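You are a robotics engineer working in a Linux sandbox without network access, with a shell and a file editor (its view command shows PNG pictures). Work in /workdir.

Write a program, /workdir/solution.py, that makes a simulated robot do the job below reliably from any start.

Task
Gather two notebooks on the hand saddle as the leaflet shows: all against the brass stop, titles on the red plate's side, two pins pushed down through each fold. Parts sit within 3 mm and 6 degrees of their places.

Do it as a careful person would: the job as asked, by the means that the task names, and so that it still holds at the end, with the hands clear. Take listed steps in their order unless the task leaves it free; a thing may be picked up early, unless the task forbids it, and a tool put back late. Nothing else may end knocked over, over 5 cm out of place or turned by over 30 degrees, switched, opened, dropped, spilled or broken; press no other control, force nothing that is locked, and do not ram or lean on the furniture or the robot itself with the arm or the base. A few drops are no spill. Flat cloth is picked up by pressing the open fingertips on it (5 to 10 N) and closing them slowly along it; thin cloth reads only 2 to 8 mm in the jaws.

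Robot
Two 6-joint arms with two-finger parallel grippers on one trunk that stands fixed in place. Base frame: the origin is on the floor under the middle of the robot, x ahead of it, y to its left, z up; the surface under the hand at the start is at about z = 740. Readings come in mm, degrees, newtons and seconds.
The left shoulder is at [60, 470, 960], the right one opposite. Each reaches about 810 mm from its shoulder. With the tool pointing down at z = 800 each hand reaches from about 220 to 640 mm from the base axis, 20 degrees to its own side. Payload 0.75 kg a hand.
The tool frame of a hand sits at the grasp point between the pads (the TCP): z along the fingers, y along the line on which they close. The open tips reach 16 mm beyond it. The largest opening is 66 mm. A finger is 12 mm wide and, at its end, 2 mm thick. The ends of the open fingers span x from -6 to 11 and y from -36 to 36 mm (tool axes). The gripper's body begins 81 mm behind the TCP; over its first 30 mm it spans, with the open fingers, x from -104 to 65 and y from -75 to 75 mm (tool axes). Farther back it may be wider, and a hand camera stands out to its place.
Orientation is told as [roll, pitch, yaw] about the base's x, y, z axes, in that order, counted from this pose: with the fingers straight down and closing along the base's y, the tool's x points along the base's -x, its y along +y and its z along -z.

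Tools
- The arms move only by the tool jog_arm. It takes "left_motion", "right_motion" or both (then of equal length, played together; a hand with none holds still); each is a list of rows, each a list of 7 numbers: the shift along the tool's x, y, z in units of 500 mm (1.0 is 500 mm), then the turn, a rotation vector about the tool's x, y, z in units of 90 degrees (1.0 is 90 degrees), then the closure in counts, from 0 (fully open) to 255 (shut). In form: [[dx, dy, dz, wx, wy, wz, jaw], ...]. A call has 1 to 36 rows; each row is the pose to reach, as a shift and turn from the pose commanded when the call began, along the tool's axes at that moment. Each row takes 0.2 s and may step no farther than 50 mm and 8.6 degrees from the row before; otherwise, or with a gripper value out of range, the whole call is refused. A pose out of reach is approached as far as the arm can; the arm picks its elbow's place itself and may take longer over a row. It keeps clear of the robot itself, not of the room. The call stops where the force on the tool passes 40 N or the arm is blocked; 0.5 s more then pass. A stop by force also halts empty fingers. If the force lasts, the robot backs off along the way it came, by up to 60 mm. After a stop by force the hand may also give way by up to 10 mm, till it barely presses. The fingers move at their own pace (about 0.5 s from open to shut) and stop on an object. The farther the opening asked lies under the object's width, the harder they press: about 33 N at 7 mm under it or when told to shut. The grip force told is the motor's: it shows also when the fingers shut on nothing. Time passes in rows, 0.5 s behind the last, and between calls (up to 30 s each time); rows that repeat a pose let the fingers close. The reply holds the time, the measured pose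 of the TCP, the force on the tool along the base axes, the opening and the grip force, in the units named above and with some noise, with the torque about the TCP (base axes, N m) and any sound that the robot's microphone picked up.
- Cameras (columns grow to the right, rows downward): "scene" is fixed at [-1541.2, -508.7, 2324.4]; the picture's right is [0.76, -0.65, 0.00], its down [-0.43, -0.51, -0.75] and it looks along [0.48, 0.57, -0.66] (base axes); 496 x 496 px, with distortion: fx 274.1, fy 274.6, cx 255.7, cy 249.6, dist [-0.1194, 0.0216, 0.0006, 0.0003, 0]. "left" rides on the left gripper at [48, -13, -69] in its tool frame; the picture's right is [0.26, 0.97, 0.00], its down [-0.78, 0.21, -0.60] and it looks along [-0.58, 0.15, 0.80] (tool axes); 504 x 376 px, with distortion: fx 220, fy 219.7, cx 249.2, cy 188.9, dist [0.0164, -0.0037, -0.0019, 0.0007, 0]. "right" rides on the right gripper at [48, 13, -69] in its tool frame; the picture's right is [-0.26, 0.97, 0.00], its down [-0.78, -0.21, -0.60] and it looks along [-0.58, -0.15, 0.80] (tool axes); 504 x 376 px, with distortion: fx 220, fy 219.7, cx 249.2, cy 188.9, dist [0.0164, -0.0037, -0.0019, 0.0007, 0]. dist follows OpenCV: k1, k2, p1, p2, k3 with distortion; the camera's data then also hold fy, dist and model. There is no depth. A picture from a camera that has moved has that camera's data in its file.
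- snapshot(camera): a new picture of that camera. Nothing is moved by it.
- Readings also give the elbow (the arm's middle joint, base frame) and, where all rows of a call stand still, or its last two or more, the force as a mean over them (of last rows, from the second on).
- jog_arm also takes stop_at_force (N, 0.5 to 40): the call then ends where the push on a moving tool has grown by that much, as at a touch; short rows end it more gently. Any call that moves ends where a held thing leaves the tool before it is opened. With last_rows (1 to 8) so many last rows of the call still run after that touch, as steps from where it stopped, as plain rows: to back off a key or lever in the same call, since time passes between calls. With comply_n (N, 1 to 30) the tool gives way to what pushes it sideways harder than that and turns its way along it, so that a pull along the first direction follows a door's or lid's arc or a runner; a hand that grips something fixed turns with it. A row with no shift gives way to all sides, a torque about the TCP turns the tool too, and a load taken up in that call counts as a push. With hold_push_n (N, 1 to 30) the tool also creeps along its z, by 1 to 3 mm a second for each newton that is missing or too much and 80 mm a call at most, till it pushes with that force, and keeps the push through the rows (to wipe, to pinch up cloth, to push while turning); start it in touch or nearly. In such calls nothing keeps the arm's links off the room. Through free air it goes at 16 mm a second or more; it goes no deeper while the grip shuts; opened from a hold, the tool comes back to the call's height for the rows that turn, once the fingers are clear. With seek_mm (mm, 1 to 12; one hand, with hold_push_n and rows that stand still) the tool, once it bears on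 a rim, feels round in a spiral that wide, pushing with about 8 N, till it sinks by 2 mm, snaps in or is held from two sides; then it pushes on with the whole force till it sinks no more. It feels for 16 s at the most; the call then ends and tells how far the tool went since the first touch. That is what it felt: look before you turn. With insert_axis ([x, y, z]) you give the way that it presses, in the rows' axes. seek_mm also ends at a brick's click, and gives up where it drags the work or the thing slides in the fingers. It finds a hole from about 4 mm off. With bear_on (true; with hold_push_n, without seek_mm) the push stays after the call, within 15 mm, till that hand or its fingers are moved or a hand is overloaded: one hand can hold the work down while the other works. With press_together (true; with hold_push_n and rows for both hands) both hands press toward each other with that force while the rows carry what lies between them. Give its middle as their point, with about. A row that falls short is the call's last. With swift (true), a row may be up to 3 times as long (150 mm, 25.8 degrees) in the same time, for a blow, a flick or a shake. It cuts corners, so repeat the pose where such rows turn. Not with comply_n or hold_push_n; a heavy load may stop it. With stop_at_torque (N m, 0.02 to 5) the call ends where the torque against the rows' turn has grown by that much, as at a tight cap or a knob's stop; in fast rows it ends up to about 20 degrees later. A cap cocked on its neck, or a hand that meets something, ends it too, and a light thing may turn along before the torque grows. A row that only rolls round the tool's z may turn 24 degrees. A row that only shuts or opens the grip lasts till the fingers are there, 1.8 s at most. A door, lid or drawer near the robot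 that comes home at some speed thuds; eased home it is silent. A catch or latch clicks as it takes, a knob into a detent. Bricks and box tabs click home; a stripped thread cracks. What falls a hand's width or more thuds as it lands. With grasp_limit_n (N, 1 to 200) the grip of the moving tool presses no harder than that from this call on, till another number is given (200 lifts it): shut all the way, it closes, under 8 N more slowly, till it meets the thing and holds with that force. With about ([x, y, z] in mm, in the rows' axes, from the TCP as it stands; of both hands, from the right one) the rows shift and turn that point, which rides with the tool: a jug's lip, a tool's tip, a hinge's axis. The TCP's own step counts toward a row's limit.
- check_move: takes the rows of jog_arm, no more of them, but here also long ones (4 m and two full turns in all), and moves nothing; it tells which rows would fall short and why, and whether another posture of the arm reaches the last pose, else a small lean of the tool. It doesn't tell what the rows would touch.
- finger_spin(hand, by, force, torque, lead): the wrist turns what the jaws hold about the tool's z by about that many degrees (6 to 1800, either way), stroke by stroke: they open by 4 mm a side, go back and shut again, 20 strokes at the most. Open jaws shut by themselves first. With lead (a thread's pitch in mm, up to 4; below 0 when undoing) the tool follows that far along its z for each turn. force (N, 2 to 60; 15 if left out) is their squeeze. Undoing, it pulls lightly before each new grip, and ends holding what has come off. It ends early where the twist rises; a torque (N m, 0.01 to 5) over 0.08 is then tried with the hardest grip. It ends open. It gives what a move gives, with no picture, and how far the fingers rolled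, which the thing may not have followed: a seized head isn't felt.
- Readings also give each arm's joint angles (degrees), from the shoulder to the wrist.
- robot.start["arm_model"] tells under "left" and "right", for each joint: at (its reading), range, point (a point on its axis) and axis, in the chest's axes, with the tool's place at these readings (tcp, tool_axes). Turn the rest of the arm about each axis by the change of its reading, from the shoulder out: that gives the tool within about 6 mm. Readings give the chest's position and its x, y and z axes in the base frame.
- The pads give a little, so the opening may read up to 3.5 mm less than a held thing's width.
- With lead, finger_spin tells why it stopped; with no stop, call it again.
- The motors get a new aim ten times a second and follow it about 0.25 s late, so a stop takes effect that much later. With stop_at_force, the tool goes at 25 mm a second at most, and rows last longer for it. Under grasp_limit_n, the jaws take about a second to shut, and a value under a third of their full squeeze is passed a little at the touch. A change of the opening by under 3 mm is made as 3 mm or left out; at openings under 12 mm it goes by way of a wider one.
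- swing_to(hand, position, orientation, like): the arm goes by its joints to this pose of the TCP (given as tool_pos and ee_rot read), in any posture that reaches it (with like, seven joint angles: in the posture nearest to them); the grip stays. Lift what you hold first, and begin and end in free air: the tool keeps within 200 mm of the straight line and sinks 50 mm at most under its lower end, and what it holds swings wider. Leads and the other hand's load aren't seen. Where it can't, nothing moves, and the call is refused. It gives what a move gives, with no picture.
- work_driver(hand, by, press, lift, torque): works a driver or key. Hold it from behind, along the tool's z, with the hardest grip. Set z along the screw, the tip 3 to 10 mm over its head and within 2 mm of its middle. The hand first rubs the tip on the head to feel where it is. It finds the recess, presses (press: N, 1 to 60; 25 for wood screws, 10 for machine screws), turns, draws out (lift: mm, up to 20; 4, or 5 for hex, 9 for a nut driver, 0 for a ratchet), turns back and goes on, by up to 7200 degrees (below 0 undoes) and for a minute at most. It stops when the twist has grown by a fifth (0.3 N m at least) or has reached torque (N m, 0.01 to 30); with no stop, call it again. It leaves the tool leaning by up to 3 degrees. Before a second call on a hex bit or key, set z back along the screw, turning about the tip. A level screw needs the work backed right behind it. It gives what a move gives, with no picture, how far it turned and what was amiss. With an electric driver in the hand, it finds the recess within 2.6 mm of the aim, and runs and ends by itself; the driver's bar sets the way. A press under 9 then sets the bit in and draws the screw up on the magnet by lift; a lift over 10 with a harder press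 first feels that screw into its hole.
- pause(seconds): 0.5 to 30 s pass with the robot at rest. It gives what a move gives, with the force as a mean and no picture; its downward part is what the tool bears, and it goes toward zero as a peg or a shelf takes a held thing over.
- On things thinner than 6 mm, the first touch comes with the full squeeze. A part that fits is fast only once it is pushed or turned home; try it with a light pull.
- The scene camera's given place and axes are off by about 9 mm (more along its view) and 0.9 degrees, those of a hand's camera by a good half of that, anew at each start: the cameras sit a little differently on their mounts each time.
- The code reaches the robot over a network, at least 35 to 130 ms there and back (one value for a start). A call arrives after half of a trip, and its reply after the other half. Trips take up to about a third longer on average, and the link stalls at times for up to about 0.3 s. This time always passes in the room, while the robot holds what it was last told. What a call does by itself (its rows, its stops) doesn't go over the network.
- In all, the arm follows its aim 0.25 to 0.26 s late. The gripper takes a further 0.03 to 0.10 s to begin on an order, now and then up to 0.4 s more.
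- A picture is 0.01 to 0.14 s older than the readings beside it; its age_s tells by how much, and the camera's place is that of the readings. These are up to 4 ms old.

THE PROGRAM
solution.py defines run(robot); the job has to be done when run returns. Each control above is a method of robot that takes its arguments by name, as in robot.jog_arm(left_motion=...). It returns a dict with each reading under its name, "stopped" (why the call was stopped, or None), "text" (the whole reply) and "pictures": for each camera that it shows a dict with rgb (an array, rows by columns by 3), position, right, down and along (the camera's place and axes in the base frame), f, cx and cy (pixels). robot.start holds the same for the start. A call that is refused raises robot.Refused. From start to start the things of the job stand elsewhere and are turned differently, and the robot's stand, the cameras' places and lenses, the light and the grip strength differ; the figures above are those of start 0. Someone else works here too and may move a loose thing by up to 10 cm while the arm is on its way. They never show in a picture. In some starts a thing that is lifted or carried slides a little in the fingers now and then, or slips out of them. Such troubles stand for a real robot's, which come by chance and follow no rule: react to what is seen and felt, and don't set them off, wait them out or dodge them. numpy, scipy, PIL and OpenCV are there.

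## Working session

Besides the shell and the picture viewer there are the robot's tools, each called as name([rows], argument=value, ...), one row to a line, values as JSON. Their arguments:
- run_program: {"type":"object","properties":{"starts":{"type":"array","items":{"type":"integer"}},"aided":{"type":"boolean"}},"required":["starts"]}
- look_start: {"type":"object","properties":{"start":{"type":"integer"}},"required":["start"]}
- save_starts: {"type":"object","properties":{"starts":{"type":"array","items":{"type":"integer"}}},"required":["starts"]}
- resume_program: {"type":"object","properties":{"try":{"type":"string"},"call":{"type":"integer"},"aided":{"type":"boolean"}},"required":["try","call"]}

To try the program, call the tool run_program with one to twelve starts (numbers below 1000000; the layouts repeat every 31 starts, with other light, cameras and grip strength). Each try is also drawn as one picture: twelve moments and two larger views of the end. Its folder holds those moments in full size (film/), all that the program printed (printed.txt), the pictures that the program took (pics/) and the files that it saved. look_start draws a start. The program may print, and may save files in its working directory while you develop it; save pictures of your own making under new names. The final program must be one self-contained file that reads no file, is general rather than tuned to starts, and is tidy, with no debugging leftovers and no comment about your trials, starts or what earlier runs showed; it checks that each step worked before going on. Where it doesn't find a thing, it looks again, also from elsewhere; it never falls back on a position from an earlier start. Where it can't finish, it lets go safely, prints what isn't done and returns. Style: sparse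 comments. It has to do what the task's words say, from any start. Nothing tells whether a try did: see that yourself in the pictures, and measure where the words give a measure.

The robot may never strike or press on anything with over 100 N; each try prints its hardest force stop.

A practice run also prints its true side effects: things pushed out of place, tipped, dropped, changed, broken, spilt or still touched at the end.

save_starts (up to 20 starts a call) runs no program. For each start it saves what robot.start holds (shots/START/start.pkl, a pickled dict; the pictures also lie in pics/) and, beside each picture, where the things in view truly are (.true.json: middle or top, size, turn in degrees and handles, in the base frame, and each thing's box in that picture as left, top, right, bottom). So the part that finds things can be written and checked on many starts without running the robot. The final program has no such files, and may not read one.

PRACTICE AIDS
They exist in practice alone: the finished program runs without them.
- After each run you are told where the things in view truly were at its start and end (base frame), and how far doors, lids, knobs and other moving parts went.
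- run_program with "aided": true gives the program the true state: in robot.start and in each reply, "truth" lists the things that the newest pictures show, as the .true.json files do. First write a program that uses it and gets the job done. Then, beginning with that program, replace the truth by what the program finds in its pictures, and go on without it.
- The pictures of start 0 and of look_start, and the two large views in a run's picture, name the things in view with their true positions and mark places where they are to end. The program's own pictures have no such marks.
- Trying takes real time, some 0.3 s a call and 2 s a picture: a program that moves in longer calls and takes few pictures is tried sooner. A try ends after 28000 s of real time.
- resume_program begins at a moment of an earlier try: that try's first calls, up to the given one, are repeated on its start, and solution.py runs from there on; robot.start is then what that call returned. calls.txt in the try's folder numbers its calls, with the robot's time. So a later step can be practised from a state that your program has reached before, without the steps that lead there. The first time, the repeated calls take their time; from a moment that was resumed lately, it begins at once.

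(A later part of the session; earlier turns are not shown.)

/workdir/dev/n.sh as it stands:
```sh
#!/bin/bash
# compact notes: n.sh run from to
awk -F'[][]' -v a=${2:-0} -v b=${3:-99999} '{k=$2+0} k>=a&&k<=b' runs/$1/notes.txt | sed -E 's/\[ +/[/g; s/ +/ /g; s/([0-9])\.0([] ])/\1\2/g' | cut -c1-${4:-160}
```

```bash
cd /workdir && dev/n.sh 028_start1 0 999 130 | grep "pinch" | awk '{printf "%s/%s ", $3,$4}'; echo; dev/n.sh 028_start1 0 999 130 | grep -v "pinch\|pick\|near\|low\|held [a-z]* sup"| cut -c1-130
```

```text
6.7/-3.2 3.7/-0.4 4.4/-1.4 3.7/0.7 2.6/2.2 3.7/-0.4 4.4/-0.8 2.6/1.4 4.4/-0.7 3.7/0.1 4.1/-0.1 5.9/-2.7 3.7/0.4 3.3/0.8 2.6/1.1 2.6/1.3 2.6/1.6 2.6/1.4 5.5/-1.5 2.6/0.8 7.8/-3.7 2.6/-0.1 6.3/-2.6 2.2/1.1 4.1/0.1 
[19] facing [3.7, 1.9, 1.6] [1.5, 1.6, 1.6, 1.5, 1.5, 1.6, 1.6, 1.5, 1.5, 1.5, 1.5, 1.4, 1.4]
[19] plan white section -1 right 3.2 3.2 along-30 across4 off4 cam+1 [-6 -0 0 -77 -9 41.5]
[37] over white sup1.00/41 S0.95/62 est[-94.4 13.8 192.9] rpy[-7.6 -0.1 -0.3] true[-93.6 13.7 193] y0 t8 F[17.2 8 2.3] o3.3
[48] left white sup1.00/49 S0.92/210 est[-74.6 0 83.9] rpy[0 -0 -0] true[-74.7 -0.7 84] y0 t0
[48] plan white section 1 left 0.2 0.2 along15 across-0 off-5 cam-1 [0 0 0 77 0 41]
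[67] over white sup0.98/52 S0.86/42 est[94.1 -2.6 193.8] rpy[-0.6 -0.3 0] true[94.8 -1.6 193] y0 t1 F[14.4 -10.2 3.6] o3.7
[78] left white sup0.83/42 S0.66/152 est[73.8 -0.1 84.2] rpy[0.1 0 0] true[74.5 -0.3 84] y0 t0
[106] STOPPED stopped in row 5 (left hand): the held thing left the tool; the commanded pose is now the measured one
[145] STOPPED stopped in row 5 (right hand): the held thing left the tool; the commanded pose is now the measured one
[148] plan blue section -1 right 3.2 3.2 along-30 across-0 off4 cam+1 [-12 -0 -0 -77 -17.9 50.9]
[163] over blue sup1.00/41 S0.77/60 est[-92 13.7 206.3] rpy[-11.6 -0.3 0.2] true[-91.5 14.2 206] y0 t12 F[9.9 5.1 2.7] o4.1
[174] left blue sup1.00/49 S0.85/163 est[-74.4 -0.1 93] rpy[0.2 0.1 -0] true[-73.8 -0.9 92] y0 t0
[174] plan blue section 1 left 0.2 0.2 along15 across-0 off-5 cam-1 [0 0 0 77 0 49]
[192] over blue sup0.96/51 S0.84/43 est[93.8 -0.9 203.4] rpy[-0.7 0.5 -0.1] true[94.1 -0.4 204] y0 t1 F[6.8 -3.7 1.4] o3.3
[199] STOPPED stopped in row 5 (left hand): the held thing left the tool; the commanded pose is now the measured one
[202] left blue sup1.00/36 S0.80/139 est[74.2 -0.3 92.5] rpy[0.2 0.1 -0.1] true[74.5 -0.3 92] y0 t0
[202] plan purple cover 1 right 12 1 along-0 across-0 off0 cam-1 [-0 0 -15.3 -85.3 247.6 -0.6]
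[222] set purple sup0.98/53 S0.75/68 est[-87.1 249.8 43.1] rpy[-0.2 0.2 -15.2] true[-88.7 248.4 43] y-15 t0
[222] plan purple cover 1 left 1 1 along30 across-0 off-4 cam-1 [0 0 0 77 -0 53]
[266] over purple sup0.91/46 S0.62/53 est[95.9 -0.3 202] rpy[-0.5 -0.6 -0.5] true[95.3 0.3 202] y0 t1 F[11.6 -7 2.3] o2.6
[277] left purple sup0.95/42 S0.86/147 est[74.6 -0.2 95.5] rpy[0.3 -0.1 -0.1] true[74.5 -0.3 96] y0 t0
[277] plan teal cover -1 right 4.6 4.6 along-45 across-0 off3 cam+1 [-6 -0 -0 -77 -9 53.5]
[315] over teal sup0.83/35 S0.56/32 est[-96.7 10.1 202.2] rpy[-4.2 -2.3 1.1] true[-95.6 10.1 202] y1 t5 F[3.2 1.4 2.7] o3.7
[326] left teal sup0.96/48 S0.76/147 est[-75.2 -0.2 97.6] rpy[0.3 0 0.1] true[-75.7 -0.4 96] y0 t0
[326] pin plan 39 left 0.3 along26 across16 off39 cam+1
[336] grip 11.5 [0.1 -0.5 0.7]
[355] sunk 9 tip [0.9 1.5 -3.6] 4.6
[355] MISS
[372] sunk 9 tip [1.2 1 -7.9] 3.3
[376] in 0 tip [-1.2 -1.6 -41.4] 8.7
[379] done red sup1.00/24 S0.81/85 est[39.3 0.2 125.3] rpy[0.3 0.2 0] true[39.6 0.8 127] y8 t2
[380] pin plan -39 right 0.7 along-17 across31 off-39 cam-1
[388] grip 11.5 [-0.3 -0.3 1.3]
[429] sunk 7 tip [1.7 -1.3 -1.8] 9.9
[429] MISS
[451] sunk 5 tip [-2.9 -6 -15.9] 0.1
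[451] MISS
[474] sunk 5 tip [-1 1.2 -13.1] 2.9
[478] in 1 tip [1.3 -4.9 -42.6] 10.5
[481] done red sup1.00/26 S0.97/34 est[-38.1 0.4 126.1] rpy[-0.1 0.3 -0] true[-38.3 -0.1 127] y-51 t2
[482] pin plan 109 left 0 along15 across13 off109 cam+1
[494] grip 11.5 [-0.3 0.4 -1]
[519] sunk 6 tip [1.6 0.4 -9.3] 1.7
[523] in 0 tip [-0.6 -0.9 -41.6] 9.5
[526] done red sup1.00/22 S0.85/135 est[109.5 0.1 124.4] rpy[-0 0.1 -0] true[109.9 0.6 127] y13 t3
[527] pin plan -109 right 0.2 along-10 across28 off-109 cam-1
[535] grip 11.5 [-0.1 0.5 -0]
[547] sunk 6 tip [-1 -5.3 -5.4] 3.4
[547] MISS
[572] sunk 3 tip [-1.6 -0.2 -14] -2.4
[576] in 1 tip [-1.2 -5.5 -42.6] 12.4
[579] done red sup1.00/24 S0.77/48 est[-108.9 -1.1 127.4] rpy[-0.6 -0.2 0] true[-108.9 -0.8 127] y-41 t1
[583] cpu 44
```

```bash
cd /workdir; ls; wc -l src/*.py dev/*.py; cat src/a_geom.py src/b_vision.py
```

```text
dev
pics
runs
shots
solution.py
src
src_v3
start0
stats.py
   276 src/a_geom.py
   561 src/b_vision.py
   254 src/c_motion.py
   160 src/d_plan.py
   370 src/e_job.py
    36 dev/ba0.py
    36 dev/ba1.py
    48 dev/base.py
    32 dev/boxcal.py
    11 dev/build.py
    15 dev/col.py
    44 dev/col2.py
    18 dev/e1.py
    19 dev/e2.py
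    26 dev/e3.py
    22 dev/e4.py
    19 dev/e5.py
    13 dev/e6.py
    20 dev/fing.py
    48 dev/fing2.py
   112 dev/fit0.py
    25 dev/fr.py
    21 dev/g1.py
    43 dev/g2.py
    32 dev/g3.py
    38 dev/g4.py
    41 dev/g5.py
    23 dev/hv.py
    37 dev/k1.py
    18 dev/k2.py
    12 dev/mont.py
    13 dev/ov0.py
     6 dev/p1.py
    24 dev/rp.py
     7 dev/show.py
    45 dev/t1.py
    30 dev/t2.py
    45 dev/t3.py
    31 dev/t4.py
   103 dev/tail.py
  2734 total
"""Gathers two notebooks on the hand saddle and pins them through their folds.

Lengths are in mm and angles in degrees. The hand cameras fit edge models of the
things; one filter keeps their poses together with the errors of both arms.
"""
from collections import namedtuple

import cv2
import numpy as np
from scipy.ndimage import gaussian_filter1d
from scipy.optimize import least_squares
from scipy.spatial import ConvexHull
from scipy.spatial.transform import Rotation

HANDS = ("left", "right")
SIDE = {"left": 1, "right": -1}
TABLE_Z, BOARD_Z = 740.0, 752.0
UPPER_ARM, FOREARM, HAND_LENGTH = np.array([59.55, 0, 300]), 300.0, 199.75
TIP = np.array([3.2, 0, 16])
OPEN = 66.0
REACH = 598.0
JOINT_LOW, JOINT_HIGH = np.array([-175, -104, 2, -175, 0, -175]), np.array([175, 70, 178, 175, 126, 175])

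FOLD_LENGTH, FOLD_HEIGHT, FOLD_HOLE = 140.0, 86.0, 35.0
RIDGE_Z, STOP_HALF = 122.4, 4.0
PIN_LENGTH, PIN_HEAD, SHAFT_RADIUS, BLOCK_Z = 60.0, 16.0, 1.2, 774.0
SLOPE = np.tan(np.radians(20))


# ---------------------------------------------------------------- geometry

def pose(rot=np.eye(3), pos=(0, 0, 0)):
    m = np.eye(4)
    m[:3, :3], m[:3, 3] = rot, pos
    return m


def shift(x=0.0, y=0.0, z=0.0):
    return pose(pos=(x, y, z))


def turn(axis, angle):
    c, s = np.cos(np.radians(angle)), np.sin(np.radians(angle))
    i, j = (axis + 1) % 3, (axis + 2) % 3
    m = np.eye(4)
    m[i, i], m[i, j], m[j, i], m[j, j] = c, -s, s, c
    return m


def twist(v):
    return pose(Rotation.from_rotvec(v[:3], degrees=True).as_matrix(), v[3:])


def untwist(m):
    return np.r_[Rotation.from_matrix(m[:3, :3]).as_rotvec(degrees=True), m[:3, 3]]


def inv(m):
    return pose(m[:3, :3].T, -m[:3, :3].T @ m[:3, 3])


def apply(m, points):
    return np.asarray(points, float) @ m[:3, :3].T + m[:3, 3]


def blend(a, b, t):
    step = untwist(inv(a) @ b)
    return a @ twist(step * t)


def unit(v):
    return v / np.maximum(np.linalg.norm(v, axis=-1, keepdims=True), 1e-9)


def heading(m):
    return np.degrees(np.arctan2(m[1, 0], m[0, 0]))


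def standing(x, y, yaw, z=BOARD_Z):
    return shift(x, y, z) @ turn(2, yaw)


def grid(*axes):
    return np.stack(np.meshgrid(*axes, indexing="ij"), -1).reshape(-1, len(axes)).astype(float)


DOWN = turn(1, 180)


def pointing(pos, yaw, lean=0.0):
    """Tool pose, fingers down; a positive lean takes the wrist to the camera's side."""
    return shift(*pos) @ turn(2, yaw) @ DOWN @ turn(1, -lean)


def shoulder(hand):
    return np.array([60.0, 470.0 * SIDE[hand], 960.0])


def links(hand, q):
    s = -SIDE[hand]
    upper = shift(*shoulder(hand)) @ turn(2, s * q[0]) @ turn(1, q[1])
    elbow = upper @ shift(*UPPER_ARM) @ turn(1, q[2])
    wrist = elbow @ shift(z=FOREARM) @ turn(2, s * q[3]) @ turn(1, q[4])
    return upper, elbow, wrist, wrist @ turn(2, s * q[5]) @ shift(z=HAND_LENGTH)


def forward(hand, q):
    return links(hand, q)[3]


def wrist_offset(hand, m):
    return m[..., :3, 3] - HAND_LENGTH * m[..., :3, 2] - shoulder(hand)


def stretch(hand, m):
    return np.linalg.norm(wrist_offset(hand, m), axis=-1)


def joints(hand, m):
    """Joint angles, elbow up, for one tool pose or a stack of them."""
    s, w = -SIDE[hand], wrist_offset(hand, m)
    upper, crank = np.linalg.norm(UPPER_ARM), np.arctan2(UPPER_ARM[0], UPPER_ARM[2])
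    bend = np.arccos(np.clip(((w * w).sum(-1) - upper ** 2 - FOREARM ** 2) / (2 * upper * FOREARM), -1, 1))
    lift = (np.arctan2(np.hypot(w[..., 0], w[..., 1]), w[..., 2])
            - np.arctan2(FOREARM * np.sin(bend), upper + FOREARM * np.cos(bend)))
    pan = np.arctan2(w[..., 1], w[..., 0])
    r = np.swapaxes(Rotation.from_euler("ZY", np.stack([pan, lift + bend], -1)).as_matrix(), -1, -2) @ m[..., :3, :3]
    return np.degrees(np.stack([s * pan, lift - crank, bend + crank, s * np.arctan2(r[..., 1, 2], r[..., 0, 2]),
                                np.arccos(np.clip(r[..., 2, 2], -1, 1)), s * np.arctan2(r[..., 2, 1], -r[..., 2, 0])], -1))


def within_reach(hand, m, limit=REACH + 2):
    """The pose, leant about its TCP toward the shoulder as far as is needed to reach it."""
    for _ in range(8):
        excess = stretch(hand, m) - limit
        if excess < 0.05:
            break
        axis = np.cross(m[:3, 2], unit(wrist_offset(hand, m)))
        angle = min(excess / HAND_LENGTH / max(np.linalg.norm(axis), 0.2), 0.3)
        m = pose(Rotation.from_rotvec(unit(axis) * angle).as_matrix() @ m[:3, :3], m[:3, 3])
    return m


def gravity_load(hand, q):
    """Rough weight torque (N m) on each joint."""
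    upper, elbow, wrist, tool = links(hand, q)
    masses = [(8.0, upper[:3, 3] / 2 + elbow[:3, 3] / 2), (7.4, elbow[:3, 3] * 0.45 + wrist[:3, 3] * 0.55),
              (7.4, tool[:3, 3] - 120 * tool[:3, 2])]
    load = np.zeros(6)
    for k, (j, link) in enumerate(((1, upper), (2, elbow), (4, wrist))):
        arm = sum(weight * (at - link[:3, 3]) for weight, at in masses[k:])
        load[j] = (arm[0] * link[1, 1] - arm[1] * link[0, 1]) / 1000
    return load


def read_pose(reply, hand):
    rot = Rotation.from_euler("xyz", reply[hand + "_ee_rot"], degrees=True).as_matrix()
    return pose(rot, reply[hand + "_tool_pos"]) @ DOWN


def camera_pose(picture):
    u, _, vt = np.linalg.svd(np.array([picture["right"], picture["down"], picture["along"]], float).T)
    return pose(u @ vt, picture["position"])


def climb(score, mean, spread, rounds=8, count=600):
    """Cross-entropy search for the arguments with the highest score."""
    rng = np.random.default_rng(0)
    mean, spread = np.array(mean, float), np.array(spread, float)
    best, top, floor = mean, -np.inf, spread * 0.03
    for _ in range(rounds):
        tries = mean + rng.normal(size=(count, len(mean))) * spread
        tries[0] = best
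        scores = score(tries)
        order = np.argsort(-scores)
        best, top = tries[order[0]], scores[order[0]]
        elite = tries[order[:max(8, count // 30)]]
        mean, spread = elite[:len(elite) // 2].mean(0), 0.8 * elite.std(0) + 0.15 * spread + floor
    return best, top


# ---------------------------------------------------------------- shapes

class Shape:
    """Edges with the normals of their two faces, the triangles that hide things, and convex hulls."""

    def __init__(self, *prisms):
        self.edges, self.face_a, self.face_b, self.crease, self.triangles = (
            np.concatenate(part) for part in zip(*prisms))
        self.hulls = [hull(part[0].reshape(-1, 3)) for part in prisms]


def hull(points):
    """Rows of normal and offset, so that the largest product with a point is about its distance."""
    normals = np.unique(np.r_[ConvexHull(points).equations[:, :3], np.eye(3), -np.eye(3)].round(5), axis=0)
    return np.c_[normals, -(points @ normals.T).max(0)]


def prism(profile, x0, x1, place=np.eye(4), creases=(True, True), caps=True):
    a = np.array(profile, float)
    b, n = np.roll(a, -1, 0), len(a)
    normal = unit(np.c_[np.zeros(n), (b - a)[:, 1], -(b - a)[:, 0]]) @ place[:3, :3].T
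    along = np.tile(place[:3, 0], (n, 1))
    a0, a1, b0, b1 = (apply(place, np.c_[np.full(n, x), p]) for p in (a, b) for x in (x0, x1))
    edges = np.concatenate([np.stack(pair, 1) for pair in ((a0, a1), (a0, b0), (a1, b1))])
    triangles = [np.stack((a0, a1, b1), 1), np.stack((a0, b1, b0), 1)]
    if caps:
        triangles += [np.array([(p[0], p[i], p[i + 1]) for i in range(1, n - 1)]) for p in (a0, a1)]
    return (edges, np.r_[normal, normal, normal], np.r_[np.roll(normal, 1, 0), -along, along],
            np.repeat(creases, (n, 2 * n)), np.concatenate(triangles))


def mirrored(half):
    return list(half) + [(-y, z) for y, z in half[::-1] if y]


def fold_shape(foot, card):
    outline = mirrored([(foot - card * 0.94, 0), (foot, card * 0.34), (1.41, 85.0), (0.83, 85.75), (0, FOLD_HEIGHT)])
    return Shape(prism(outline + [(0, 84.4)], -FOLD_LENGTH / 2, FOLD_LENGTH / 2, creases=(False, False), caps=False))


def ring(radius, count=16):
    angles = np.arange(count) * 2 * np.pi / count
    return np.c_[np.cos(angles), np.sin(angles)] * radius


SHAPES = {
    "board": Shape(prism(mirrored([(160, -12), (160, 0)]), -420, 420)),
    "saddle": Shape(prism(mirrored([(54.6, 0), (54.6, 12.6)]), -164.4, 164.4),
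                    prism(mirrored([(40.7, 12.6), (1.3, RIDGE_Z)]), -154.8, 154.8),
                    prism(mirrored([(52.5, 12.6), (7.1, 144)]), -3.7, 3.7)),
    "section": fold_shape(32.4, 1.2),
    "cover": fold_shape(32.0, 0.9),
    "pin": Shape(prism(ring(6.4), -PIN_HEAD + 0.15, -0.15, turn(1, -90), creases=(False, False))),
}
TABLE = np.array([(0, 0, 1, -TABLE_Z)])
LEAFLET = hull(grid((-230, 230), (235, 420), (-12, 280)))
PIN_BLOCK = hull(grid((-12, 12), (-12, 12), (-PIN_LENGTH, -38)))


def hidden(eye, points, triangles):
    rays, a = points - eye, triangles[:, 0]
    e1, e2, s = triangles[:, 1] - a, triangles[:, 2] - a, eye - a
    det = -rays @ np.cross(e1, e2).T
    det[np.abs(det) < 1e-9] = 1e-9
    q = np.cross(s, e1)
    u, v, t = rays @ np.cross(e2, s).T / det, rays @ q.T / det, (e2 * q).sum(1) / det
    ahead = (1 - t) * np.linalg.norm(rays, axis=1)[:, None] > 1.0
    return ((u >= 0) & (v >= 0) & (u + v <= 1) & (t > 0) & ahead).any(1)


def finger_hulls(opening):
    """Convex pieces of both fingers, in the tool's frame."""
    blade = [(-1.7, 0, 16), (8.1, 0, 16), (8.1, 2.5, 16), (-1.7, 2.5, 16),
             (-24, 5.8, -45), (20.5, 5.8, -45), (20.5, 28.5, -45), (-24, 28.5, -45)]
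    root = [(-19, 4.5, -30), (17.5, 4.5, -30), (17.5, 22, -30), (10, 38, -42), (0, 45, -52),
            (-30, 6, -70), (22, 6, -70), (20, 52, -70), (-30, 52, -70)]
    return [(np.array(piece, float) + (0, opening / 2 - 0.2, 0)) * (1, s, 1) for s in (1, -1) for piece in (blade, root)]


BODY_BOXES = [grid(*spans) for spans in (((-32, 32), (-75, 75), (-111, -72)), ((-104, 65), (-32, 32), (-125, -81)),
                                         ((34, 66), (-32, 32), (-81, -58)), ((-42, 42), (-42, 42), (-235, -125)))]


def finger_outline(opening):
    """Points on the outline of both fingertips, their tangents and a point inside the finger."""
    y = opening / 2 - 0.2
    lines = [((-1.7, y, 16), (-14.65, y + 3.5, -19), 12), ((-1.7, y, 16), (8.1, y, 16), 5),
             ((8.1, y + 2.33, 16), (13.1, y + 13.1, -9), 12)]
    rows = []
    for s in (1, -1):
        for a, b, count in lines:
            a, b = np.multiply(a, (1, s, 1)), np.multiply(b, (1, s, 1))
            rows += [(a + t * (b - a), unit(b - a), (3, s * (y + 2), 2)) for t in np.linspace(0.15, 0.85, count)]
    return [np.array(column, float) for column in zip(*rows)]


# ---------------------------------------------------------------- pictures

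GATED = {"red": 0.1, "white": 0.45, "yellow": 0.45, "blue": 0.45, "teal": 0.55, "purple": 0.45}
Marks = namedtuple("Marks", "owner points tangents share shaft colour")


def ramp(value, low, high):
    return np.clip((value - low) / (high - low), 0, 1)


class View:
    """An undistorted picture of a hand camera with the readings that belong to it."""

    def __init__(self, hand, picture, readings, openings):
        self.hand, self.readings, self.openings = hand, readings, openings
        self.f, self.centre = picture["f"], np.array([picture["cx"], picture["cy"]])
        rgb = np.asarray(picture["rgb"], np.float32)
        self.size = np.array(rgb.shape[1::-1])
        lens = np.array([[self.f, 0, picture["cx"]], [0, picture.get("fy", self.f), picture["cy"]], [0, 0, 1]])
        ideal = lens.copy()
        ideal[1, 1] = self.f
        maps = cv2.initUndistortRectifyMap(lens, np.array(picture.get("dist", np.zeros(5)), float), None, ideal,
                                           rgb.shape[1::-1], cv2.CV_32FC1)
        self.image = np.clip(cv2.remap(rgb, *maps, cv2.INTER_CUBIC, borderMode=cv2.BORDER_REPLICATE), 0, 255)
        self.clear = np.zeros(rgb.shape[:2], np.uint8)
        self.clear[(maps[0] > 3) & (maps[0] < self.size[0] - 4) & (maps[1] > 3) & (maps[1] < self.size[1] - 4)] = 1
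        self.clear[[0, -1]] = self.clear[:, [0, -1]] = 0
        soft = cv2.GaussianBlur(self.image, (0, 0), 1.0) + 8
        self.tone = 100 * np.log(np.dstack([soft[..., 0] / soft[..., 1], soft[..., 2] / soft[..., 1], soft.max(2)]))
        self.camera, self.wood, self.maps = None, None, {}

    def project(self, points, camera=None):
        camera = self.camera if camera is None else camera
        p = (points - camera[:3, 3]) @ camera[:3, :3]
        depth = p[..., 2:]
        return np.where(depth > 5, self.f * p[..., :2] / np.maximum(depth, 5) + self.centre, -1e4)

    def at(self, image, pixels):
        p = np.clip(pixels + 0.5, 0, self.size - 1).astype(int)
        return image[p[..., 1], p[..., 0]]

    def blank(self, pieces, margin):
        """Marks as hidden what convex pieces, given in the camera's frame, cover."""
        mask = np.zeros_like(self.clear)
        for p in (piece for piece in pieces if piece[:, 2].max() > 20):
            pixels = self.f * p[:, :2] / np.maximum(p[:, 2:], 4) + self.centre
            cv2.fillConvexPoly(mask, cv2.convexHull(np.round(pixels).astype(np.int32)), 1)
        self.clear[cv2.dilate(mask, cv2.getStructuringElement(cv2.MORPH_ELLIPSE, (margin, margin))) > 0] = 0

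    def mask_fingers(self, mount):
        self.blank([apply(inv(mount), piece) for piece in finger_hulls(self.openings[self.hand])], 9)

    def colour(self, name):
        """How well each pixel suits a colour (0 to 1), judged against the board's wood."""
        if name not in self.maps:
            self.maps[name] = self.rate(name).astype(np.float32)
        return self.maps[name]

    def rate(self, name):
        if name == "edge":
            soft = cv2.GaussianBlur(self.image, (0, 0), 1.0)
            slope = np.sqrt(sum(cv2.Sobel(soft, cv2.CV_32F, *d) ** 2 for d in ((1, 0), (0, 1))).sum(2)) / 8
            return cv2.GaussianBlur(ramp(slope, 3, 14), (0, 0), 1.0)
        red, blue, light = np.moveaxis(self.tone - self.wood, -1, 0)
        return {
            "white": lambda: ramp(blue, 7, 13) * ramp(-blue, -33, -27) * ramp(red, -22, -16) * ramp(-red, -4, 0)
            * ramp(light, -55, -35),
            "yellow": lambda: ramp(-blue, 12, 22) * ramp(red, -16, -9) * ramp(light, -70, -45),
< truncated lines 398-610 >
... view.size + 20)).all(1)
                if inside.sum() < 2:
                    continue
                run = np.r_[0, np.cumsum(np.linalg.norm(np.diff(pixels[inside], axis=0), axis=1))]
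                count = max(int((run[-1] - 4) / (4 if pin else 7)), int(pin))
                if count < 1:
                    continue
                spots = 2 + (np.arange(count) + 0.5) * (run[-1] - 4) / count
                points = np.array([np.interp(spots, run, c) for c in line[inside].T]).T
                parts.append(np.c_[points, np.tile(np.r_[(end - start) / length, number, 1 / (1 + count / 12), shaft], (count, 1))])
        rows = np.concatenate(parts)
        rows = rows[self.visible(view, rows[:, :3])]
        owner = rows[:, 6].astype(int)
        return Marks(owner, rows[:, :3], rows[:, 3:6], rows[:, 7], rows[:, 8] > 0, np.array([t.colour for t in things])[owner])

    def jacobian(self, view, things, owner, points, normals, arms):
        """Change of each point's picture along its normal with every unknown."""
        p = apply(inv(view.camera), points)
        slope = np.c_[normals, -(normals * p[:, :2]).sum(1) / p[:, 2]] * view.f / p[:, 2:] @ view.camera[:3, :3].T
        jac = np.zeros((len(points), len(self.cov)))

        def add(of, rows, sign):
            m = self.frame(of)
            block = sign * np.c_[np.radians(np.cross(points[rows] - m[:3, 3], slope[rows])) @ m[:3, :3],
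                                 slope[rows] @ m[:3, :3]]
            if of in HANDS:
                jac[np.ix_(rows, self.index[of])] += block @ arms[of]
            else:
                jac[np.ix_(rows, of.index)] += block

        add(view.hand, np.arange(len(points)), -1)
        for number, of in enumerate(things):
            while of is not None:
                add(of, np.flatnonzero(owner == number), 1)
                of = None if of in HANDS else of.parent
        return jac, p[:, 2]

    def coarse_step(self, view, pixels, normals, jac, marks):
        """Draws from the present uncertainty till the model lies on strong edges."""
        values, vectors = np.linalg.eigh(self.cov)
        root = vectors * np.sqrt(np.maximum(values, 0))
        u, s, vt = np.linalg.svd(jac @ root, full_matrices=False)
        k = int(np.clip((s > 0.4 * np.sqrt(len(pixels))).sum(), 1, 14))
        offsets, g, gate = view.contrast(pixels, normals, 30, marks)
        g = gaussian_filter1d(np.minimum(g, 12) * gate, 2.2, 1) * marks.share[:, None]
        rows = np.arange(len(pixels))

        def score(tries):
            columns = np.round(2 * (tries @ (u[:, :k] * s[:k]).T - offsets[0])).astype(int)
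            return g[rows, np.clip(columns, 0, len(offsets) - 1)].sum(1) - 4 * (tries ** 2).sum(1)

        return root @ vt[:k].T @ climb(score, np.zeros(k), np.ones(k), 10, 1500)[0]

    def observe(self, view, without=()):
        """Corrects the unknowns by the things at rest in a picture."""
        self.mask_hand(view, HANDS[view.hand == "left"])
        self.judge_light(view)
        for hand in HANDS:
            self.forget_posture(hand)
        self.fit(view, [t for t in self.things if t.tracked and t.parent not in HANDS and t not in without])

    def track(self, view, thing, spread, scales=(1, 3)):
        """Fits one thing that may have shifted by about spread, or by a multiple of it."""
        before, results = self.state(), []
        for scale in scales:
            self.restore(before)
            self.loosen(thing, scale * np.array(spread))
            self.fit(view, [thing])
            results.append((thing.support - 0.04 * scale, self.state()))
            if thing.support > 0.85:
                break
        self.restore(max(results, key=lambda result: result[0])[1])
        self.aim(view)

    def state(self):
        return dict(self.errors), self.cov.copy(), [dict(vars(thing)) for thing in self.things]

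    def restore(self, state):
        self.errors, self.cov = dict(state[0]), state[1].copy()
        for thing, values in zip(self.things, state[2]):
            vars(thing).update(values)

    def fit(self, view, things):
        arms = {hand: self.tool_jacobian(hand) for hand in HANDS}
        x, cov = np.zeros(len(self.cov)), self.cov
        for thing in things:
            thing.support, thing.samples = 0.0, 0
        for limit in (None, 7, 4, 2.5, 2):
            self.aim(view)
            marks = self.outline(view, things)
            if len(marks.points) < 6:
                break
            pixels, normals = view.project(marks.points), view.normals(marks.points, marks.tangents)
            jac, depth = self.jacobian(view, things, marks.owner, marks.points, normals, arms)
            doubt = np.sqrt(((jac @ self.cov) * jac).sum(1))
            if limit is None:
                if np.percentile(doubt, 90) > 1.8:
                    x = self.coarse_step(view, pixels, normals, jac, marks)
                    self.nudge(x)
                continue
            reach = np.clip(3 * doubt, 2, limit)
            offset, weight = view.find_edges(pixels, normals, reach, marks)
            noise = 0.3 ** 2 + (0.2 * view.f / depth) ** 2
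            wanted, new = offset + jac @ x, x
            for k in range(6):
                miss = wanted - jac @ new
                w = weight * marks.share / noise / (1 + miss ** 2 / np.maximum(noise * 1.5, (reach / (2 + k)) ** 2)) ** 2
                gain = np.eye(len(x)) + self.cov @ (jac.T @ (jac * w[:, None]))
                new = np.linalg.solve(gain, self.cov @ (jac.T @ (w * wanted)))
            cov = np.linalg.solve(gain, self.cov)
            self.nudge(new - x)
            x = new
            good = (weight > 0.2) & (np.abs(wanted - jac @ x) < 0.4 + 1.2 * np.sqrt(noise))
            for number, thing in enumerate(things):
                own = marks.owner == number
                thing.samples, thing.support = own.sum(), good[own].sum() / max(own.sum(), 1)
                thing.shaft_seen = good[own & marks.shaft].sum()
        self.cov = (cov + cov.T) / 2
        self.aim(view)

    def forget_posture(self, hand):
        q, rest = self.readings[hand], self.index[hand][21:]
        keep = 0.97 * np.exp(-np.abs(q - self.seen_at.get(hand, q)).max() / 25)
        self.seen_at[hand] = q
        self.errors[hand] = self.errors[hand] * np.r_[np.ones(21), np.full(6, keep)]
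        self.cov[rest] *= keep
        self.cov[:, rest] *= keep
        self.cov[rest, rest] += (1 - keep ** 2) * self.ARM_SPREAD[21:] ** 2

    def judge_light(self, view):
        points = apply(self.frame(self.things[0]), grid(np.arange(-405, 406, 15), np.arange(-145, 146, 15), [0]))
        tones = view.at(view.tone, view.project(points[self.visible(view, points)]))
        tones = tones[(tones[:, 0] > -4) & (tones[:, 0] < 24) & (tones[:, 1] > -36) & (tones[:, 1] < -4)]
        if len(tones) > 40:
            self.wood[view.hand] = np.r_[np.median(tones[:, :2], 0), np.percentile(tones[:, 2], 60)]
        view.wood, view.maps = self.wood.get(view.hand, np.array([10.0, -21, 528])), {}

    def colour_share(self, view, thing, points, colour):
        """Mean suitability of the visible ones among a thing's points, and their share."""
        points = apply(self.frame(thing), points)
        seen = points[self.visible(view, points)]
        return (view.at(view.colour(colour), view.project(seen)).mean() if len(seen) else 0.0), len(seen) / len(points)

    def judge_facing(self, view, thing):
        """Adds to the evidence that the title or the red plate lies on the thing's -y side."""
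        if thing.kind == "saddle":
            points, normal, colour = grid(np.arange(-138, -55, 4), (-44, -48, -52), [12.7]), (0, 0, 1), "plate"
        else:
            points, normal, colour = leaf_points(np.arange(35, 57, 3), np.arange(18, 54, 5)), (0, -0.94, 0.34), "label"
            points = points[points[:, 1] < 0] - (0, 0.5, 0)
        for sign, side in ((1, np.eye(4)), (-1, turn(2, 180))):
            sight = apply(inv(self.frame(thing) @ side), view.camera[:3, 3]) - points.mean(0)
            clarity = min(max(unit(sight) @ normal - 0.15, 0) * 600 / np.linalg.norm(sight), 1)
            shown, share = self.colour_share(view, thing, apply(side, points), colour)
            thing.facing += sign * clarity * share * np.clip((shown - 0.3) / 0.3, -0.7, 1)


# ---------------------------------------------------------------- finding things

def leaf_points(xs, depths):
    """Points on both outer faces of a fold, by their depth under the ridge."""
    g = grid(xs, (-1, 1), depths)
    return np.c_[g[:, 0], g[:, 1] * (1.1 + g[:, 2] * SLOPE), FOLD_HEIGHT - g[:, 2]]


def template(kind, colour):
    """Groups of points with the colour that they should show and their weight."""
    if kind == "saddle":
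        g = grid((-145, -100, -55, 55, 100, 145), (-1, 1), (15, 60, 100))
        stop = grid([0], (-1, 1), (8, 35, 60, 85, 110))
        rim = np.r_[grid(np.linspace(-150, 150, 9), [0], [RIDGE_Z]), grid(np.linspace(-150, 150, 7), (-55, 55), [5]),
                    grid((-165, 165), (-35, 0, 35), [5])]
        return [(np.c_[g[:, 0], g[:, 1] * g[:, 2] * SLOPE, RIDGE_Z - g[:, 2]], "steel", 0.6),
                (np.c_[stop[:, 0], stop[:, 1] * (2 + stop[:, 2] * SLOPE), 144 - stop[:, 2]], "brass", 0.8),
                (rim, "edge", 0.6)]
    if kind == "pin":
        head = np.array([(0, 0, -2), (0, 0, -8), (0, 0, -14), (4, 0, -8), (-4, 0, -8), (0, 4, -8), (0, -4, -8)], float)
        return [(head, "red", 1.6), (np.c_[ring(24, 6), np.full(6, -8)], "red", -0.6)]
    rim = np.r_[leaf_points((-70, 70), (15, 43, 70)), leaf_points((-50, -17, 17, 50), [FOLD_HEIGHT]),
                grid((-50, -17, 17, 50), [0], [FOLD_HEIGHT])]
    beyond = np.r_[leaf_points((-84, 84), (10, 45, 80)), grid((-50, 0, 50), [0], [FOLD_HEIGHT + 22])]
    return [(leaf_points((-64, -32, 0, 32, 64), (7, 43, 79)), colour, 1.3), (rim, "edge", 0.7), (beyond, colour, -0.5)]


def rests(tries, z):
    """Rotations and positions for rows of x, y, yaw and, if given, roll, pitch and rise."""
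    full = np.pad(tries, ((0, 0), (0, 6 - tries.shape[1])))
    return Rotation.from_euler("ZYX", full[:, [2, 4, 3]], degrees=True).as_matrix(), np.c_[full[:, :2], z + full[:, 5]]


def match(views, groups, rots, places):
    total = 0
    for points, colour, weight in groups:
        world = (points @ rots.transpose(0, 2, 1) + places[:, None]).astype(np.float32)
        seen, shown = 0, 0
        for view in views:
            pixels = view.project(world, view.camera.astype(np.float32))
            clear = view.at(view.clear, pixels)
            seen, shown = seen + clear.sum(1), shown + (clear * view.at(view.colour(colour), pixels)).sum(1)
        total = total + weight * shown / (seen + 0.25 * len(points))
    return total


def search(views, kind, colour, centre, extent, count=1, z=BOARD_Z, avoid=()):
    """The best poses of a thing within extent of centre, each with its score (about 1 to 2 when right)."""
    groups = template(kind, colour)
    step, apart = (5, 25) if kind == "pin" else (12, 55)
    spots = grid(*[np.arange(c - e, c + e + 1, step) for c, e in zip(centre, extent)])
    probe = {"pin": groups[:1], "saddle": groups[1:2]}.get(kind, [(grid([0], [0], (25, 50, 75)), colour, 1)])
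    merit = match(views, probe, *rests(np.c_[spots, np.zeros(len(spots))], z))
    spots = spots[np.argsort(-merit)[:220 * count]]
    yaws = [0] if kind == "pin" else np.arange(0, 180, 12)
    tries = np.c_[np.repeat(spots, len(yaws), 0), np.tile(yaws, len(spots))]
    merit = match(views, groups, *rests(tries, z))
    for place in avoid:
        merit[np.linalg.norm(tries[:, :2] - place[:2], axis=1) < apart * 0.7] = -9
    found = []
    for _ in range(count + 2):
        first = tries[merit.argmax()]
        merit[np.linalg.norm(tries[:, :2] - first[:2], axis=1) < apart] = -9
        best, top = climb(lambda t: match(views, groups, *rests(t, z)), first, (step * 0.6, step * 0.6, 6), 5, 200)
        if kind in ("section", "cover"):
            tilted, higher = climb(lambda t: match(views, groups, *rests(t, z)), np.r_[best, 0, 0, -2],
                                   (5, 5, 3, 7, 4, 3), 9, 300)
            best, top = (tilted, higher) if higher > top + 0.06 else (best, top)
        rots, places = rests(best[None], z)
        found.append((top, pose(rots[0], places[0])))
    kept = []
    for top, m in sorted(found, key=lambda item: -item[0]):
        if all(np.linalg.norm(m[:2, 3] - other[:2]) > apart * 0.7 for other in [k[:3, 3] for _, k in kept] + list(avoid)):
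            kept.append((top, m))
    return kept[:count]


def board_border(view):
    """Rays through the pixels where wood meets the green table."""
    red, blue, light = np.moveaxis(view.tone, -1, 0)
    wood = (red > 0) & (red < 26) & (blue > -40) & (blue < -8) & (light > 450)
    table = (red < -9) & (red > -36) & (blue > -32) & (blue < -4) & (light > 370)
    wood, table = (cv2.dilate(cv2.erode((m & (view.clear > 0)).astype(np.uint8), np.ones((5, 5))), np.ones((9, 9)))
                   for m in (wood, table))
    pixels = np.argwhere(wood & table & view.clear)[::12, ::-1]
    return unit(np.c_[pixels - view.centre, np.full(len(pixels), view.f)])


def find_board(scene, views):
    """The board's pose and a first guess of the joint zeros, with the share of the border that they explain."""
    borders = [board_border(view) for view in views]
    outward = np.array([(1, 0, 0), (0, 1, 0), (-1, 0, 0), (0, -1, 0)], float)
    half = np.array([420.0, 160, 420, 160])

    def misses(x):
        for k, hand in enumerate(HANDS):
            scene.errors[hand][:6] = x[3 + 6 * k:9 + 6 * k]
        back, parts = inv(standing(*x[:3])), []
        for view, rays in zip(views, borders):
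            scene.aim(view)
            camera = back @ view.camera
            eye, rays = camera[:3, 3], rays @ camera[:3, :3].T
            ground = eye + rays * (eye[2] / np.maximum(-rays[:, 2:], 0.1))
            side = (ground @ outward.T - half).argmax(1)
            edge = outward * half[:, None] - np.outer(outward @ eye > half, (0, 0, BOARD_Z - TABLE_Z))
            planes = unit(np.cross(edge - eye, np.cross(outward, (0, 0, 1))))
            parts.append(view.f * (rays * planes[side]).sum(1))
        return np.concatenate(parts)

    def cost(x, scale):
        m = misses(x) / scale
        return np.r_[m / np.sqrt(1 + m ** 2), 0.5 * x[3:] / np.tile(scene.ARM_SPREAD[:6], 2)]

    best = None
    for place in ((470, 20), (540, 90), (430, -50)):
        x = np.r_[place, -90, np.zeros(12)]
        for scale in (40, 15, 6, 3):
            fit = least_squares(cost, x, args=(scale,), x_scale=np.r_[8, 8, np.ones(13)], max_nfev=12)
            x = fit.x
        best = fit if best is None or fit.cost < best.cost else best
        if np.mean(np.abs(misses(best.x)) < 4) > 0.7:
            break
    return standing(*best.x[:3]), np.mean(np.abs(misses(best.x)) < 4)
```

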